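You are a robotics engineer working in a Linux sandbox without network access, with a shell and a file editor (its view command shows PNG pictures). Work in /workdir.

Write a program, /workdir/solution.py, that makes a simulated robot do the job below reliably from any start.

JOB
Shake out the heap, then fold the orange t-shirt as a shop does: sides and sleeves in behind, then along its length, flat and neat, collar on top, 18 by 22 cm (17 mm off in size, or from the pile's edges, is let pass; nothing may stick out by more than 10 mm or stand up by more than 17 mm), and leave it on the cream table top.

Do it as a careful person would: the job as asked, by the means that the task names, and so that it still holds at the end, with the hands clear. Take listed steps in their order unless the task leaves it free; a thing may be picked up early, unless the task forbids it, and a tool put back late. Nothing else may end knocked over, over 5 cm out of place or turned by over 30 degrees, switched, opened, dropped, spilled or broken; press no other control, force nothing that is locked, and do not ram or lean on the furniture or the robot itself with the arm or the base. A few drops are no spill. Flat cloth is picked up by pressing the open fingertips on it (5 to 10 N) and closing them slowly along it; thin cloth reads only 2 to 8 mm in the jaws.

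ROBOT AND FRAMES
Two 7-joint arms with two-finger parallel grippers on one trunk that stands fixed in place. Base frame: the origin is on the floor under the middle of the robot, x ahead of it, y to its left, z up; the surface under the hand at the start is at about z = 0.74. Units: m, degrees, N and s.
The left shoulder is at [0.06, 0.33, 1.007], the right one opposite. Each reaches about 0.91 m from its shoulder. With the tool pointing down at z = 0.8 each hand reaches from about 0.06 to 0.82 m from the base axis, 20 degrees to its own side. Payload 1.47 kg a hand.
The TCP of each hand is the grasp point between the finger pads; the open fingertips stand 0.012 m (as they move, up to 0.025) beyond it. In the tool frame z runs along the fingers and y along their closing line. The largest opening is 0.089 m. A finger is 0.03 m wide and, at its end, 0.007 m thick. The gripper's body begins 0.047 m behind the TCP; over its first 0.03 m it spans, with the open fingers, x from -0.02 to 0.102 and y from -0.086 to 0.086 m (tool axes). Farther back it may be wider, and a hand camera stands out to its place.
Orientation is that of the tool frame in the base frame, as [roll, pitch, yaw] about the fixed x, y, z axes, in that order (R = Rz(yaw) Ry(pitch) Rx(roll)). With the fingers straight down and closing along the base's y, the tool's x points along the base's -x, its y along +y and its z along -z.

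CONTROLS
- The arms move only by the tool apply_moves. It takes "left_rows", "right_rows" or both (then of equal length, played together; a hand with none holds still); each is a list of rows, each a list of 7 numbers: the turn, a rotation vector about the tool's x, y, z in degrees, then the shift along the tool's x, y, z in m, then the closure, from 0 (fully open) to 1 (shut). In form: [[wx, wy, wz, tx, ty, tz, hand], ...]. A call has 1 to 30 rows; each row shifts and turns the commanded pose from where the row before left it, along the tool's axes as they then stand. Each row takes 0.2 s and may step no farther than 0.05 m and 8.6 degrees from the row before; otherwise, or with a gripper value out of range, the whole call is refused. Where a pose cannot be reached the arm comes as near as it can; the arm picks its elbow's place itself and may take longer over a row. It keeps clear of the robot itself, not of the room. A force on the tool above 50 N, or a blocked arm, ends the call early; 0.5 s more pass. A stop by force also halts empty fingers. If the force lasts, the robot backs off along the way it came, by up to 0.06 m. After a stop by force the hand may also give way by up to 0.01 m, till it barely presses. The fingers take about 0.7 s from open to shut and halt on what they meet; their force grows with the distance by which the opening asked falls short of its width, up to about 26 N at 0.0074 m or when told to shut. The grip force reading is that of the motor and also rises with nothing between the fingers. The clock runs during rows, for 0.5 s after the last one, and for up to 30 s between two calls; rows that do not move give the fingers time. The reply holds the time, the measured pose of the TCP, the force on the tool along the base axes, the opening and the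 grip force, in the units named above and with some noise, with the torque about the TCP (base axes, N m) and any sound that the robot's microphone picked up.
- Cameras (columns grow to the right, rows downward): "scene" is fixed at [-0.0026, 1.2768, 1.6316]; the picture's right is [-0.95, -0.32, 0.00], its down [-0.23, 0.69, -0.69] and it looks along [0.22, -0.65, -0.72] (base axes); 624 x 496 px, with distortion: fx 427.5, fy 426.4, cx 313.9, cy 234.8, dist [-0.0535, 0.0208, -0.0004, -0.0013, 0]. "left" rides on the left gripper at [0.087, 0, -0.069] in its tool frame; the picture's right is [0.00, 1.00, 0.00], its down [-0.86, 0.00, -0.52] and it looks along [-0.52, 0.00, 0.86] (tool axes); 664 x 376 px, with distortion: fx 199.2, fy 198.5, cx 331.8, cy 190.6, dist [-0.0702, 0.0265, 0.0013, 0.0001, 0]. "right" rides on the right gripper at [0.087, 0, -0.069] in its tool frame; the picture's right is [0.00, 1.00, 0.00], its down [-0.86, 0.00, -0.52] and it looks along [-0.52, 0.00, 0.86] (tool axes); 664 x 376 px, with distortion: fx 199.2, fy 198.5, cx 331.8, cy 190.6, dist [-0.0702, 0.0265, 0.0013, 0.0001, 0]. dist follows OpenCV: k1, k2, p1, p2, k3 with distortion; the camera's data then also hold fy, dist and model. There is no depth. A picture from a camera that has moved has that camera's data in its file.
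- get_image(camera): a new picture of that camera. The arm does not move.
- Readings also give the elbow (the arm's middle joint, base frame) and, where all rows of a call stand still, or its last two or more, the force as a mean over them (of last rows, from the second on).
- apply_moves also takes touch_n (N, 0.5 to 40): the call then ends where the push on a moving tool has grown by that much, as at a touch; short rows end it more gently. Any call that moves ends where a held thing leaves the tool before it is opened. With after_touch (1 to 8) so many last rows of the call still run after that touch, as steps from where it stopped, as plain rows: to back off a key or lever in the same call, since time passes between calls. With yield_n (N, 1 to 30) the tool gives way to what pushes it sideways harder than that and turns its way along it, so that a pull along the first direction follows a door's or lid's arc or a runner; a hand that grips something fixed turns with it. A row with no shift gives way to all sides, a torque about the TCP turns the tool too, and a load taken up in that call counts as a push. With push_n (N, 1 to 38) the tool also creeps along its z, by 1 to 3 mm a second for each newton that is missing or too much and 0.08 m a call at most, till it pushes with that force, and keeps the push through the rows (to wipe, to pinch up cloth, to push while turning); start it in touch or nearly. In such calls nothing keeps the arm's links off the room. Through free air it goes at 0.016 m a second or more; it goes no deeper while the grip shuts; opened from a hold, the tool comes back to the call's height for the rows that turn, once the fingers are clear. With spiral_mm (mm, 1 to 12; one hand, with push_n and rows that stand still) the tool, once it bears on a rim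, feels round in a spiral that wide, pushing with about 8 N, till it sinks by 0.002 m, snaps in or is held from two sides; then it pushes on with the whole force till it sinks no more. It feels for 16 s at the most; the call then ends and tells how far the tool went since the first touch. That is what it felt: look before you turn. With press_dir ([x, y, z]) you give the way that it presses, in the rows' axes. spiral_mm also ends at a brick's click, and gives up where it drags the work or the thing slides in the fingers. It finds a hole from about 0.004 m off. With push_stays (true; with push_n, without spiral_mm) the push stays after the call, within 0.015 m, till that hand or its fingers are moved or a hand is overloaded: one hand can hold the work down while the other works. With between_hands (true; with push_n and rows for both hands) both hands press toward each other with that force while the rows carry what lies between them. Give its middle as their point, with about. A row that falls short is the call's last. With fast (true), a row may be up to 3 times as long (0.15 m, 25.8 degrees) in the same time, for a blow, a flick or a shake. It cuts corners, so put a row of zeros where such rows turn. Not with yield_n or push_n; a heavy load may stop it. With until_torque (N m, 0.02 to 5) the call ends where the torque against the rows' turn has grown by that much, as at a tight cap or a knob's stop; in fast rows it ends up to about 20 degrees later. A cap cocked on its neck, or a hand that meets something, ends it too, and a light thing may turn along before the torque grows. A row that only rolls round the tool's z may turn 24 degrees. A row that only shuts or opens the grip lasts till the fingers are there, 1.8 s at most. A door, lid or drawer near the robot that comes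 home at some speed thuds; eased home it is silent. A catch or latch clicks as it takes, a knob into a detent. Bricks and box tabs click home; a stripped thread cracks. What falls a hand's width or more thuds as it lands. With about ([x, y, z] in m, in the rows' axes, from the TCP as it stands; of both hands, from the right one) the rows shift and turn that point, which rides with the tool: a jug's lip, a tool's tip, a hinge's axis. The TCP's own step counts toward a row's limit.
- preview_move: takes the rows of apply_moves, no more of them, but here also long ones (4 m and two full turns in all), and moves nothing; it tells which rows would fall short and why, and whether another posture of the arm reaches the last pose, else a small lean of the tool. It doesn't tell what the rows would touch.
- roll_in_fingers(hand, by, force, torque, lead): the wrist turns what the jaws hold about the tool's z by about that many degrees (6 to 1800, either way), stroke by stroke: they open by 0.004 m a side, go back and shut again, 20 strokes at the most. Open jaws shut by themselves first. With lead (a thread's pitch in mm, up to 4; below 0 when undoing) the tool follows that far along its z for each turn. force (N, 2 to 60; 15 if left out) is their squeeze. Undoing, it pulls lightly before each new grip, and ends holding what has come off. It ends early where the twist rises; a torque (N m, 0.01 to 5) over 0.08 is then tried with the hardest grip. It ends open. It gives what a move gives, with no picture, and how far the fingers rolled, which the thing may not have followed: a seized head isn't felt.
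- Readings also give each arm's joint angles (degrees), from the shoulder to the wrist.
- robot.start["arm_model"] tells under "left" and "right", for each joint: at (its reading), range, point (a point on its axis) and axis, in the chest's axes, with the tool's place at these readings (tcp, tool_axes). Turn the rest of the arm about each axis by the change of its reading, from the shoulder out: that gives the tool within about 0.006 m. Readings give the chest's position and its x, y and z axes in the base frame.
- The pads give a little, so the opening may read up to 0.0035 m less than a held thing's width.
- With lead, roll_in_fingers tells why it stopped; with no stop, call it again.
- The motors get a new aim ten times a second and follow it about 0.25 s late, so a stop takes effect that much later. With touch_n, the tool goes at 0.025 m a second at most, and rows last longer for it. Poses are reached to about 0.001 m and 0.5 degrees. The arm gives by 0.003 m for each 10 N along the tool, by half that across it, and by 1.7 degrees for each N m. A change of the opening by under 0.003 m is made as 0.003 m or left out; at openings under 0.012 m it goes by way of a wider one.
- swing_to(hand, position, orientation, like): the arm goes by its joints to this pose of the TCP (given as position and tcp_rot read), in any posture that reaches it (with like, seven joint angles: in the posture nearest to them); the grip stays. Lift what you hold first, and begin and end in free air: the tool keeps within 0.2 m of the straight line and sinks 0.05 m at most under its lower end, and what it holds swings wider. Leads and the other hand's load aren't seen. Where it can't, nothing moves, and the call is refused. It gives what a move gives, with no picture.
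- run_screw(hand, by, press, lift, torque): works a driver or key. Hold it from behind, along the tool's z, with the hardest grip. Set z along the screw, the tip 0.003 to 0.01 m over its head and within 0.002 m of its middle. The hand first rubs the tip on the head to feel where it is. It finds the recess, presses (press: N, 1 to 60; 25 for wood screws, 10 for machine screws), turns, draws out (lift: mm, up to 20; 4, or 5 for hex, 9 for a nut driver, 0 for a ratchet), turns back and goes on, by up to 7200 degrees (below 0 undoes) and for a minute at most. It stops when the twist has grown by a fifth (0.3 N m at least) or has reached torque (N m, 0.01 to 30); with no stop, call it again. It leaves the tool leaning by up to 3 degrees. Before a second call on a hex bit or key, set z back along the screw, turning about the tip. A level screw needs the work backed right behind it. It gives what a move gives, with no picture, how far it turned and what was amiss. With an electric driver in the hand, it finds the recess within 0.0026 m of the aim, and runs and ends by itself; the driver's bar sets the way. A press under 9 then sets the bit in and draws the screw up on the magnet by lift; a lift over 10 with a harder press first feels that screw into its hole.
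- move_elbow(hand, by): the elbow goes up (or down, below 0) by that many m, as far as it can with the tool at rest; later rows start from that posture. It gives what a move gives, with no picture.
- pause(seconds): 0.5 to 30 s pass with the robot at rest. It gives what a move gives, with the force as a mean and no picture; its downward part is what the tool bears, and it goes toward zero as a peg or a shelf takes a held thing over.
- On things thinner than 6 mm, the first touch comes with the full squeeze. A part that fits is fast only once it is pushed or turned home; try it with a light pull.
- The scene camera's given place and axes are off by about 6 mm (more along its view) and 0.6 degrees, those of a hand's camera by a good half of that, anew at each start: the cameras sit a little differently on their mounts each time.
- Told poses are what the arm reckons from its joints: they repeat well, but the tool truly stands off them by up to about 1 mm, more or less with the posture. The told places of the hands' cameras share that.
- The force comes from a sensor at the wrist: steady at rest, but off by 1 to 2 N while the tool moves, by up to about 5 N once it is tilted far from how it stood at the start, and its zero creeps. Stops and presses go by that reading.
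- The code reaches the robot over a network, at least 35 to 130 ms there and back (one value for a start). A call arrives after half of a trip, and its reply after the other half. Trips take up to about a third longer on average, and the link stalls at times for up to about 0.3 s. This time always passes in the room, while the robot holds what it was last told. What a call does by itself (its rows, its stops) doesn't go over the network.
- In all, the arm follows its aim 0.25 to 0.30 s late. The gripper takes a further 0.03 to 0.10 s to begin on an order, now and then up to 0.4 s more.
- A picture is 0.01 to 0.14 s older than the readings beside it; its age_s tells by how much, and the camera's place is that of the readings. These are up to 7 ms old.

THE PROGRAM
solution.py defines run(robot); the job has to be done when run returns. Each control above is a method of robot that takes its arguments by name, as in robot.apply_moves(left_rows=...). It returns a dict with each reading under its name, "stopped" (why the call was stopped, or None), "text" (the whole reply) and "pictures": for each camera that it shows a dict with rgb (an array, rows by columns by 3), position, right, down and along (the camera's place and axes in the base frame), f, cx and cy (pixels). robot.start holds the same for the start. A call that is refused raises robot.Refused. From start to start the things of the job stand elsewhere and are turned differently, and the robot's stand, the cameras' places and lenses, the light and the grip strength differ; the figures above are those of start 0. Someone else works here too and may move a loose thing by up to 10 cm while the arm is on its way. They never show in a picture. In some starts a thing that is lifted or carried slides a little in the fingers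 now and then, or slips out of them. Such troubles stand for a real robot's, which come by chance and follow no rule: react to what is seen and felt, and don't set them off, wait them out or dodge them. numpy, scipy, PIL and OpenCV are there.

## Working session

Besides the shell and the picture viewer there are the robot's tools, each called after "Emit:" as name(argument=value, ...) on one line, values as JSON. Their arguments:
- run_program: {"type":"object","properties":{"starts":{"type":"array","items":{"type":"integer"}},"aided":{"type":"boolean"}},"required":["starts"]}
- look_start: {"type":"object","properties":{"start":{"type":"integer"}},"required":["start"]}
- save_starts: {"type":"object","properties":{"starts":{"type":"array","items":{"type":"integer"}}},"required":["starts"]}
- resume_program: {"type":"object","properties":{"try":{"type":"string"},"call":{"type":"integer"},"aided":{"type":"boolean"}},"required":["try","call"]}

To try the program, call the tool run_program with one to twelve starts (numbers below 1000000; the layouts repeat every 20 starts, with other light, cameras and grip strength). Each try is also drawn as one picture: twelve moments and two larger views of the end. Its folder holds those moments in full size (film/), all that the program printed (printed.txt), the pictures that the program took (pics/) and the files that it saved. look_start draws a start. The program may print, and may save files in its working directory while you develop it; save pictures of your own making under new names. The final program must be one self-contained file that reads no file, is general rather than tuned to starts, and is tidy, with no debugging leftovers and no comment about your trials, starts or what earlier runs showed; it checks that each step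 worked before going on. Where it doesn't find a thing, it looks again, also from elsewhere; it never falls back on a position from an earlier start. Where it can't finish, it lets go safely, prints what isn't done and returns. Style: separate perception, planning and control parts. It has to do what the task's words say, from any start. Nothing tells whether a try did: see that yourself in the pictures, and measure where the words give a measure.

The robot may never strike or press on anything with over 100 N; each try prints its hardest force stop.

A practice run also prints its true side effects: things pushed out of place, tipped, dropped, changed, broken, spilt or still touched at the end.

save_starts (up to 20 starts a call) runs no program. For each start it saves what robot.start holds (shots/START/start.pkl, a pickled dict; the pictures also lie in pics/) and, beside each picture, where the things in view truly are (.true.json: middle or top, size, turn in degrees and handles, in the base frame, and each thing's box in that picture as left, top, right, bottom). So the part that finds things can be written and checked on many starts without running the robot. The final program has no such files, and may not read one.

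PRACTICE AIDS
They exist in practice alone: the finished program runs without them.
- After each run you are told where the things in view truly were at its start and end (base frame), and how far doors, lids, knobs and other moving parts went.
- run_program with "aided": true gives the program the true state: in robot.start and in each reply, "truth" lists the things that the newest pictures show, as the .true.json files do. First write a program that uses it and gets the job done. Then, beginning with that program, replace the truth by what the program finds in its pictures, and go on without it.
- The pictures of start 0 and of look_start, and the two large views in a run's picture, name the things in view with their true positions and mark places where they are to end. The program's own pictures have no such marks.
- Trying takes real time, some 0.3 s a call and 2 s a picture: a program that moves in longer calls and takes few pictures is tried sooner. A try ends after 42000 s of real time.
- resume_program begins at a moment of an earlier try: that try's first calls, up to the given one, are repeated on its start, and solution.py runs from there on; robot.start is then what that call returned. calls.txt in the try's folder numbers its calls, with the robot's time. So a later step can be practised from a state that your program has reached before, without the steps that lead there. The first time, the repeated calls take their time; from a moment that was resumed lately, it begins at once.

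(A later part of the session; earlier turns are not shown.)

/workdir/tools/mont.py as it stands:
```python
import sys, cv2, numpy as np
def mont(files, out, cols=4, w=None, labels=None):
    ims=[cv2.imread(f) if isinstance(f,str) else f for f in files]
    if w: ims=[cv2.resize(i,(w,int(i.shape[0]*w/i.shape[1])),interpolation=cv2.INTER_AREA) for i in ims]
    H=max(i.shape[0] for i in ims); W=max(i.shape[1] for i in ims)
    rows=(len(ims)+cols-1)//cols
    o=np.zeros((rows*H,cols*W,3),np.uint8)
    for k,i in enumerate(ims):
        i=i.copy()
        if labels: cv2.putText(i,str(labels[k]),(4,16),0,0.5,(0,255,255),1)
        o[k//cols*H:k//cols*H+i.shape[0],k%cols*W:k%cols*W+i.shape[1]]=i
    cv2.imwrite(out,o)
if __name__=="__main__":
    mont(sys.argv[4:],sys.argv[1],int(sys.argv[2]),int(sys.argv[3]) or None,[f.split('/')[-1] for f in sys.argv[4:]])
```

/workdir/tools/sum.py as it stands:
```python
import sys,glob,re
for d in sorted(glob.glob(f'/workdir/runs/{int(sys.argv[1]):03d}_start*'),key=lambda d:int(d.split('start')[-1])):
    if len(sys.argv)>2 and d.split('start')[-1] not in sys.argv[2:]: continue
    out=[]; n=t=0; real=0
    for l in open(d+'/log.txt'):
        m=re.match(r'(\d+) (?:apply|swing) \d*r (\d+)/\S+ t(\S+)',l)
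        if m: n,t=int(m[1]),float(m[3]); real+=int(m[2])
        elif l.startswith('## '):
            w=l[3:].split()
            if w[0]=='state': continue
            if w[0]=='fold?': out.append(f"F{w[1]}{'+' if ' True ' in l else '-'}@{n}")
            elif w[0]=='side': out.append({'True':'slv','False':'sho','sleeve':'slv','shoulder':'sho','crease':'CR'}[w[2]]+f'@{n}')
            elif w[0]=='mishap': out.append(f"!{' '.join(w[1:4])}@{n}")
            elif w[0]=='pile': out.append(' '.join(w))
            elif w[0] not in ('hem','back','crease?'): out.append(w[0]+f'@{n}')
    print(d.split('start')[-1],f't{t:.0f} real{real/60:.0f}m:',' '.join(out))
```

```bash
cd /workdir; cat tools/lab.py; cat tools/fake.py; cat tools/kin.py | head -80; python3 tools/sum.py 029 | cut -c1-220 | head -150
```

```text
import sys,glob,pickle,json,os; sys.path[:0]=['/workdir','/workdir/tools']
import numpy as np, cv2
for f in sorted(glob.glob('/workdir/src/[123]_*.py')): exec(open(f).read())
from mont import mont
def load(f,opening=0.089):
    p,t=pickle.load(open(f,'rb'))
    if 'scene' not in f: p.setdefault('opening',opening)
    return p,t
def runs(n): return sorted(glob.glob(f'/workdir/runs/{n:03d}_start*'),key=lambda d:int(d.split('start')[-1]))
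def pics(d,cam=''): return sorted(glob.glob(d+f'/p[0-9]*_{cam}*.pkl'))
BOX=(0.14,0.82,-0.15,0.72)
def px(xy,box=BOX,s=1.0): return ((np.asarray(xy)-[box[0],box[2]])/CELL*s)[...,::-1].round().astype(np.int32)
def draw(view,box=BOX,s=1.0,t=None,shapes=(),grips=(),foreign=False,height=0.003):
    acc=np.zeros((*CELLS,3)); W=np.zeros(CELLS)
    for p in view.pictures:
        rgb,seen=from_above(p,height); w=np.minimum(ndimage.distance_transform_edt(seen),10)*(1e-3 if W.any() else 1)
        acc+=w[...,None]*rgb[...,::-1]*(170/np.percentile(rgb[seen].max(1),60)); W+=w
    im=np.clip(acc/np.maximum(W,1e-9)[...,None],0,255).astype(np.uint8)
    if foreign: im[view.to_border<0]=(im[view.to_border<0]*0.5+[60,0,60]).astype(np.uint8)
    a=((np.array([box[0],box[2]])-CORNER)/CELL).round().astype(int); b=((np.array([box[1],box[3]])-CORNER)/CELL).round().astype(int)
    im=cv2.resize(im[a[0]:b[0],a[1]:b[1]],None,fx=s,fy=s,interpolation=cv2.INTER_AREA if s<1 else cv2.INTER_CUBIC).copy()
    if t:
        for k,q in enumerate(t['own_corners']+[t['neck']]):
            cv2.circle(im,tuple(px(q[:2],box,s).tolist()),3,[(255,0,0),(255,0,0),(0,200,0),(0,200,0),(255,0,255)][k],1)
    for sh in shapes: cv2.polylines(im,[px(sh,box,s)],True,(255,255,0),1)
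    for g in grips: cv2.line(im,tuple(px(g.edge,box,s).tolist()),tuple(px(g.point,box,s).tolist()),(0,0,0),2)
    return im
"""Dry run without physics: checks row limits and reach."""
import sys, pickle, json, numpy as np, os
sys.path.insert(0,'/workdir/tools'); import kin
from scipy.spatial.transform import Rotation as Rot
class Fake:
    class Refused(Exception): pass
    def __init__(s,no,truth=None,ik=True):
        s.start=pickle.load(open(f'/workdir/shots/{no}/start.pkl','rb')); s.ik=ik
        s.start['truth']=json.load(open(f'/workdir/shots/{no}/pics/000_scene.true.json'))['things']
        s.cur=dict(s.start); s.q={h:np.array(s.start[h+'_joint angles']) for h in ('left','right')}; s.truth=truth
    def apply_moves(s,fast=False,**kw):
        s.cur=dict(s.cur); k=3 if fast else 1
        for h in ('left','right'):
            rows=kw.get(h+'_rows')
            if not rows: continue
            assert 1<=len(rows)<=30; n=len(rows)
            p=np.array(s.cur[h+'_position']); r=Rot.from_euler('xyz',s.cur[h+'_tcp_rot'],degrees=True)
            for i,row in enumerate(rows):
                assert np.linalg.norm(row[:3])<=8.6*k and np.linalg.norm(row[3:6])<=0.05*k and 0<=row[6]<=1,row
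                p=p+r.apply(row[3:6]); r=r*Rot.from_rotvec(row[:3],degrees=True)
                if s.ik and (i%2==0 or i==n-1):
                    s.q[h],e,a=kin.ik(h,p,r.as_matrix(),s.q[h])
                    if e>0.002 or a>1: print('   !! reach',h,i,p.round(3),round(e,3),round(a,1),s.q[h].round())
            s.cur[h+'_position']=[round(float(v),4) for v in p]; s.cur[h+'_tcp_rot']=list(r.as_euler('xyz',degrees=True)); s.cur[h+'_width']=round(max(0.004,0.089*(1-row[6])),4)
            s.cur[h+'_joint angles']=list(s.q[h].round(1))
        s.cur['clock']=round(s.cur['clock']+0.2*n+0.6,1); s.cur['pictures']={}; s.cur['text']=''
        return s.cur
    def swing_to(s,hand,position,orientation,like):
        s.cur=dict(s.cur); s.q[hand],e,a=kin.ik(hand,np.array(position),Rot.from_euler('xyz',orientation,degrees=True).as_matrix(),like)
        s.cur[hand+'_position']=position; s.cur[hand+'_tcp_rot']=orientation; s.cur['text']=''; s.cur['clock']+=2
        s.cur[hand+'_elbow']=[0.06,0.33 if hand=='left' else -0.33,1.3]
        return s.cur
    def pause(s,seconds): return s.cur
    def get_image(s,camera):
        d=dict(s.cur); d['pictures']={c:s.start['pictures']['left'] for c in ('left','right','scene')}
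        if s.truth: d['truth']=[s.truth]
        return d
import numpy as np, pickle
from scipy.spatial.transform import Rotation as Rot
from scipy.optimize import least_squares
S=pickle.load(open('/workdir/shots/0/start.pkl','rb'))
def fk(h,q):
    m=S['arm_model'][h]; R=np.eye(3); t=np.zeros(3); pts=[]
    for a,p,ax,qq in zip(m['at'],m['point'],m['axis'],q):
        p=np.array(p); ax=np.array(ax)/np.linalg.norm(ax)
        pts.append(R@p+t+[0,0,1.007])
        r=Rot.from_rotvec(ax*np.radians(qq-a)).as_matrix()
        t=R@(p-r@p)+t; R=R@r
    return R@np.array(m['tcp'])+t+[0,0,1.007], R@np.array(m['tool_axes']).T, pts
def ik(h,p,R,q0=None):
    m=S['arm_model'][h]; rg=np.array(m['range']); q0=np.array(m['at'] if q0 is None else q0,float)
    def f(q):
        a,b,_=fk(h,q); return np.r_[(a-p)*100,Rot.from_matrix(b.T@R).as_rotvec()*30,(q-q0)*1e-4]
    r=least_squares(f,np.clip(q0,rg[:,0]+1e-3,rg[:,1]-1e-3),bounds=(rg[:,0],rg[:,1]),max_nfev=60)
    return r.x,np.linalg.norm(r.fun[:3])/100,np.degrees(np.linalg.norm(r.fun[3:6])/30)
if __name__=='__main__':
    for h in ('left','right'):
        P,R,pts=fk(h,S['arm_model'][h]['at']); print(h,P,[round(np.linalg.norm(pts[i]-pts[j]),4) for i,j in ((0,3),(3,4))], R.T@(P-pts[4]))
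    sh=np.array([0.06,-0.33])
    for z in (0.76,0.9,1.05,1.2,1.3):
        for tilt in (-20,0,15,30,45,60,90):
            ok=[]
            q=None
            for r in list(np.arange(0.5,0.1,-0.02))+[None]+list(np.arange(0.5,0.95,0.01)):
                if r is None: q=None; continue
                R=(Rot.from_euler('z',40,degrees=True)*Rot.from_euler('y',-tilt,degrees=True)*Rot.from_euler('z',-90,degrees=True)*Rot.from_euler('xyz',[180,0,180],degrees=True)).as_matrix()
                q,e,a=ik('right',np.r_[sh+r*np.array([np.cos(.698),np.sin(.698)]),z],R,q)
                if e<1e-3 and a<0.5: ok.append(r)
            print(z,tilt,(round(min(ok),2),round(max(ok),2)) if ok else None)
0 t292 real84m: shake@5 diagonal@34 sho@63 slv@79 first@92 F1-@105 CR@105 F1+@122 F2+@135 F2+@146 pile 0.189 0.224 0.015 0.01
2 t482 real124m: shake@6 sho@41 slv@57 first@72 F1-@85 CR@85 F1-@103 CR@103 F1-@121 CR@121 F1-@139 slv@139 slv@152 first@169 F1-@184 CR@184 F1-@200 CR@200 F1+@218 F2+@231 F2+@242 !the cloth slipped@251 F2+@257 F2+@266
4 t438 real126m: shake@5 diagonal@31 sho@60 shake@80 shake@117 sho@144 slv@164 CR@179 F1-@192 CR@192 F1-@205 CR@205 F1-@218 CR@218
5 t329 real89m: shake@6 sho@36 slv@56 first@73 F1-@88 CR@88 F1-@105 CR@105 F1-@122 CR@122 F1+@139 F2+@154 F2+@163 pile 0.194 0.222 0.006 -0.004
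6 t432 real123m: shake@8 diagonal@34 sho@61 sho@77 sho@95 slv@111 slv@126 first@141 F1-@154 CR@154 F1-@168 CR@168 F1-@182 CR@182 F1-@196 shake@196
7 t456 real126m: shake@5 diagonal@36 sho@63 sho@79 slv@97 CR@110 F1-@125 CR@125 F1-@144 CR@144 F1-@161 CR@161 F1-@178 slv@178 CR@191 F1-@204 CR@204 F1-@217 CR@217 F1-@230 CR@230
9 t451 real124m: shake@7 sho@36 sho@52 slv@70 slv@83 first@100 F1-@113 CR@113 F1-@131 CR@131 F1-@149 CR@149 F1-@167 slv@167 slv@182 shake@197 shake@224
12 t301 real88m: shake@7 sho@36 slv@52 first@65 F1-@80 CR@80 F1-@95 CR@95 F1-@112 CR@112 F1+@129 F2+@142 F2+@153 pile 0.188 0.212 0.004 0.005
13 t456 real123m: shake@6 diagonal@35 sho@64 sho@80 slv@98 sho@111 CR@127 F1-@140 CR@140 F1-@153 CR@153 F1+@166 F2+@181 F2+@192 !stopped in row@203 F2-@209 CR@209 F1+@222 F2+@237
16 t426 real126m: shake@7 sho@34 slv@50 first@63 F1+@78 CR@78 F1-@93 CR@93 F1-@110 CR@110 F1-@127 slv@127 slv@140 slv@155 slv@170 shake@185 shake@209
17 t413 real124m: shake@6 sho@39 sho@59 shake@75 sho@99 slv@115 shake@128 sho@159 shake@175
18 t384 real123m: shake@7 diagonal@34 shake@60 shake@84 diagonal@111 sho@132 sho@148 slv@166 first@179 F1-@192 CR@192
```

```bash
cd /workdir; cp -r src tmp/src_029b 2>/dev/null; python3 - <<'E'
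import sys; sys.path.insert(0,'tools'); import kin
for h in ('left','right'): print(h,kin.S['arm_model'][h]['range'])
E
grep -n -A14 "## back" runs/029_start13/log.txt | cut -c1-330 | head -40; head -30 runs/027_start7/log.txt | cut -c1-120; grep -n -A14 "## back" runs/029_start5/log.txt | cut -c1-330 | head -40
```

```text
left [[-175.0, 175.0], [-116.0, 118.0], [-175.0, 175.0], [-3.0, 181.0], [-175.0, 175.0], [-95.0, 178.0], [-175.0, 175.0]]
right [[-175.0, 175.0], [-116.0, 118.0], [-175.0, 175.0], [-3.0, 181.0], [-175.0, 175.0], [-95.0, 178.0], [-175.0, 175.0]]
229:## back 0.0
230-194 apply 6r 10/3.8 t376.1 l[0.341,0.315,0.885] F-0.1 w49.5 q[42,-50,-42,164,-38,54,18] e[-0.07,0.49,1.23] r[0.484,0.283,0.882] F0.3 w50.4 q[40,58,29,52,-18,62,75] e[0.25,-0.14,1.12] 
231-195 apply 1r 5/1.7 t377.8 l[0.342,0.317,0.944] F0.2 w49.5 q[43,-55,-36,158,-33,66,16] e[-0.08,0.5,1.21] 
232-196 swing 0r 5/1.8 t379.6 l[0.343,0.315,0.943] F0.2 w49.5 q[3,-45,-1,160,1,57,-13] e[-0.11,0.34,1.25] 
233-197 apply 1r 3/1.0 t380.6 l[0.342,0.316,0.884] F0.2 w49.5 q[3,-40,-2,167,1,44,-13] e[-0.08,0.34,1.27] r[0.482,0.284,0.884] F-0.4 w50.4 q[40,58,29,51,-18,63,75] e[0.25,-0.14,1.12] 
234-198 pic left [[0.332, -0.096, 0.754], [0.287, -0.082, 0.748], [0.436, 0.216, 0.747], [0.346, 0.23, 0.756]] [0.43, 0.312, 0.743] 0.773 0.5
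235-199 pic right [[0.332, -0.096, 0.754], [0.287, -0.082, 0.748], [0.436, 0.216, 0.747], [0.346, 0.23, 0.756]] [0.43, 0.312, 0.743] 0.773 0.5
236-200 apply 3r 18/2.0 t382.6 l[0.343,0.315,0.768] F2.3 w49.5 q[7,-11,-4,173,5,10,-16] e[0.06,0.33,1.3] r[0.485,0.285,0.772] F6.0 w50.7 q[40,66,26,56,-19,51,74] e[0.26,-0.13,1.08] 
237-201 apply 8r 85/2.5 t385.1 l[0.337,0.292,0.769] F5.7 w4.8 q[9,-12,0,174,5,10,-11] e[0.05,0.33,1.3] r[0.477,0.262,0.769] F6.6 w0.0 q[36,60,27,69,-19,44,75] e[0.27,-0.15,1.12] 
238-202 apply 7r 68/2.1 t387.2 r[0.48,0.282,0.782] F27.1 w50.1 q[42,67,26,50,-17,58,73] e[0.26,-0.12,1.08] 
239-203 apply 8r 23/0.6 t387.8 r[0.48,0.281,0.782] F2.1 w50.1 q[42,68,26,47,-16,60,72] e[0.26,-0.12,1.07] stopped in row 1 (left hand): the force on the tool passed its limit at 96 N (the readings stops so far: 1, the hardest at 96 N
240-## mishap stopped in row 1 (left hand): the force on the tool passed its limit at 96 N (the readings are from after the stop) (hand on the other arm); the commanded pose is now the measured one
241-204 apply 3r 71/2.0 t389.8 r[0.476,0.28,0.911] F0.2 w50.1 q[38,50,27,62,-15,56,75] e[0.25,-0.15,1.16]  stops so far: 1, the hardest at 96 N
242-205 apply 8r 61/2.4 t392.2 l[0.333,0.292,0.904] F-15.6 w49.5 q[6,-41,1,164,2,52,-8] e[-0.09,0.34,1.26]  stops so far: 1, the hardest at 96 N
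243-206 apply 5r 6/1.8 t394.0 r[0.295,-0.249,1.052] F1.1 w88.5 q[8,-47,7,141,5,85,-17] e[-0.12,-0.35,1.24]  stops so far: 1, the hardest at 96 N
1 swing 0r 8/3.3 t3.3 r[0.299,-0.251,1.064] F0.0 w88.9 q[18,-45,0,138,0,87,-12] e[-0.1,-0.38,1.25] 
   like [ 18. -12.   0. 137.   0.  82. -12.]
2 swing 0r 6/2.2 t5.5 l[0.44,0.296,1.154] F-0.1 w88.9 q[12,-15,0,102,-10,95,101] e[0.04,0.34,1.3] 
   like [  5.   7.   0. 106.   0.  95.  95.]
3 swing 0r 11/4.6 t10.1 l[0.44,0.304,1.154] F0.3 w88.9 q[2,-17,-3,104,9,93,-91] e[0.03,0.33,1.3] 
   like [  5.   7.   0. 106.   0.  95. -85.]
4 swing 0r 8/3.5 t13.6 l[0.3,0.46,0.904] F0.4 w88.9 q[-30,-36,1,160,1,57,46] e[-0.05,0.26,1.27] 
   like [-28.  -9.   0. 150.   0.  60.  47.]
5 apply 3r 3/1.2 t14.8 l[0.3,0.46,0.77] F-0.4 w49.5 q[-30,-11,1,169,0,22,46] e[0.06,0.33,1.31] 
6 apply 14r 10/4.6 t19.4 l[0.191,0.461,0.77] F0.1 w49.5 q[-4,-60,-72,180,-72,59,71] e[-0.19,0.36,1.17]  left hand out of
7 apply 4r 5/2.2 t21.6 l[0.299,0.46,0.904] F0.4 w49.5 q[25,-56,-49,157,-41,72,82] e[-0.12,0.46,1.2] 
8 swing 0r 13/5.8 t27.4 l[0.3,0.46,0.904] F0.5 w49.5 q[-26,-37,-2,160,-2,57,-132] e[-0.06,0.27,1.27] 
   like [ -28.   -9.    0.  150.    0.   60. -133.]
9 apply 3r 3/1.2 t28.6 l[0.299,0.46,0.77] F-0.1 w49.5 q[-24,-11,-5,168,-2,23,-132] e[0.05,0.33,1.3] 
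10 apply 14r 10/4.7 t33.3 l[0.191,0.46,0.77] F0.0 w49.5 q[-4,-62,-73,180,-74,62,-108] e[-0.2,0.36,1.16]  left hand out o
11 apply 4r 4/1.5 t34.8 l[0.3,0.459,0.904] F0.0 w49.5 q[28,-57,-50,157,-43,74,-96] e[-0.12,0.47,1.19] 
12 swing 0r 5/2.2 t37.0 l[0.3,0.54,0.904] F0.3 w49.5 q[-40,-25,-1,152,-1,53,-40] e[-0.0,0.28,1.29] 
   like [-41.  -2.   0. 142.   0.  60. -41.]
13 apply 3r 3/1.2 t38.2 l[0.3,0.54,0.771] F0.1 w49.9 q[-38,-3,-3,160,-1,23,-41] e[0.09,0.36,1.3] 
14 apply 14r 7/3.4 t41.6 l[0.16,0.54,0.77] F0.5 w49.5 q[-54,-20,-15,176,-13,24,-56] e[0.02,0.29,1.3] 
15 apply 5r 4/1.8 t43.4 l[0.3,0.54,0.904] F-0.1 w49.5 q[-40,-25,-1,152,0,54,-41] e[0.0,0.28,1.29] 
16 swing 0r 7/3.1 t46.5 l[0.66,0.36,0.924] F0.4 w49.5 q[-12,28,11,87,-6,65,76] e[0.24,0.36,1.24] 
   like [-3. 40.  0. 92.  0. 62. 72.]
17 swing 0r 5/2.2 t48.7 r[0.519,0.081,0.924] F-0.4 w88.9 q[34,31,11,82,-6,68,-30] e[0.22,-0.21,1.23] 
   like [ 42.  42.   0.  89.   0.  62. -33.]
18 apply 8r 7/3.1 t51.8 l[0.57,0.429,1.224] F0.0 w49.5 q[-16,13,8,58,-2,103,65] e[0.18,0.36,1.28] r[0.534,0.102,1.222] F
19 apply 4r 5/2.2 t54.0 l[0.708,0.411,1.214] F0.0 w49.5 q[-12,20,8,60,-4,73,70] e[0.21,0.36,1.26] r[0.677,0.08,1.208] F0
20 apply 14r 9/4.2 t58.2 l[0.282,0.456,0.772] F0.5 w49.5 q[-29,-15,-1,172,0,24,46] e[0.04,0.32,1.3] r[0.282,0.127,0.774]
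21 apply 1r 2/1.0 t59.2 l[0.238,0.466,0.772] F0.0 w49.5 q[-34,-23,-5,178,-4,25,40] e[0.0,0.3,1.3] r[0.236,0.141,0.775] F
22 apply 3r 5/2.0 t61.2 l[0.239,0.466,0.872] F0.4 w49.5 q[-34,-47,-4,171,-3,57,40] e[-0.09,0.23,1.25] r[0.237,0.14,0.874
197:## back 0.065
198-165 apply 6r 7/2.7 t301.1 l[0.344,0.313,0.884] F0.8 w49.9 q[13,-39,-13,167,-8,44,-6] e[-0.08,0.38,1.27] r[0.488,0.288,0.884] F1.3 w50.6 q[37,57,31,56,-20,57,75] e[0.26,-0.14,1.13] 
199-166 pic left [[0.351, -0.106, 0.744], [0.281, -0.073, 0.749], [0.447, 0.224, 0.746], [0.344, 0.228, 0.76]] [0.437, 0.307, 0.742] 0.772 0.52
200-167 pic right [[0.351, -0.106, 0.744], [0.281, -0.073, 0.749], [0.447, 0.224, 0.746], [0.344, 0.228, 0.76]] [0.437, 0.307, 0.742] 0.772 0.52
201-168 apply 3r 15/1.7 t302.8 l[0.346,0.314,0.768] F2.3 w49.9 q[16,-11,-17,173,-7,9,-9] e[0.06,0.35,1.3] r[0.489,0.288,0.772] F6.7 w51.2 q[38,65,28,60,-21,45,75] e[0.27,-0.14,1.09] 
202-169 apply 8r 79/2.3 t305.1 l[0.339,0.29,0.769] F8.1 w5.1 q[17,-12,-12,174,-8,9,-2] e[0.05,0.34,1.3] r[0.482,0.266,0.769] F7.7 w0.0 q[34,60,28,70,-21,40,75] e[0.27,-0.15,1.11] 
203-170 apply 7r 95/2.0 t307.1 r[0.485,0.283,0.769] F10.6 w50.9 q[40,66,27,55,-20,51,74] e[0.27,-0.13,1.08] 
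204-171 apply 8r 111/2.2 t309.3 r[0.48,0.265,0.769] F12.5 w2.9 q[36,60,27,67,-20,44,76] e[0.27,-0.15,1.11] 
205-172 apply 12r 118/3.0 t312.3 l[0.306,0.135,0.915] F2.8 w4.5 q[29,-34,12,158,4,49,22] e[-0.05,0.38,1.28] r[0.434,0.092,0.902] F-3.1 w2.9 q[19,29,33,94,-9,67,68] e[0.22,-0.24,1.24] 
206-173 pic left [[0.38, -0.042, 0.751], [0.307, -0.015, 0.748], [0.406, 0.097, 0.846], [0.379, 0.079, 0.751]] [0.392, 0.137, 0.886] 0.912 0.28
207-174 pic right [[0.38, -0.042, 0.751], [0.307, -0.015, 0.748], [0.406, 0.097, 0.846], [0.379, 0.079, 0.751]] [0.391, 0.137, 0.886] 0.912 0.28
208-## hem Frame(origin=array([ 0.33138505, -0.03183958]), angle=75.65019735062965) Frame(origin=array([ 0.34102242, -0.03906228]), angle=74.90240820484348) [-0.0046 -0.0111]
209-175 apply 6r 76/2.2 t314.5 l[0.286,0.038,0.783] F3.2 w4.5 q[26,1,26,154,-11,20,49] e[0.1,0.29,1.3] r[0.423,-0.014,0.784] F1.2 w2.9 q[10,24,29,122,-9,42,59] e[0.21,-0.28,1.26] 
210-176 apply 20r 152/4.8 t319.3 l[0.284,0.029,0.86] F-0.3 w84.5 q[28,-13,27,150,4,36,38] e[0.03,0.32,1.3] r[0.419,-0.026,0.86] F0.3 w83.5 q[5,13,34,122,-2,52,55] e[0.16,-0.29,1.28] 
211-177 apply 3r 9/1.4 t320.7 r[0.299,-0.249,1.064] F0.4 w86.7 q[3,-46,10,138,7,88,-20] e[-0.12,-0.33,1.25] 
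```

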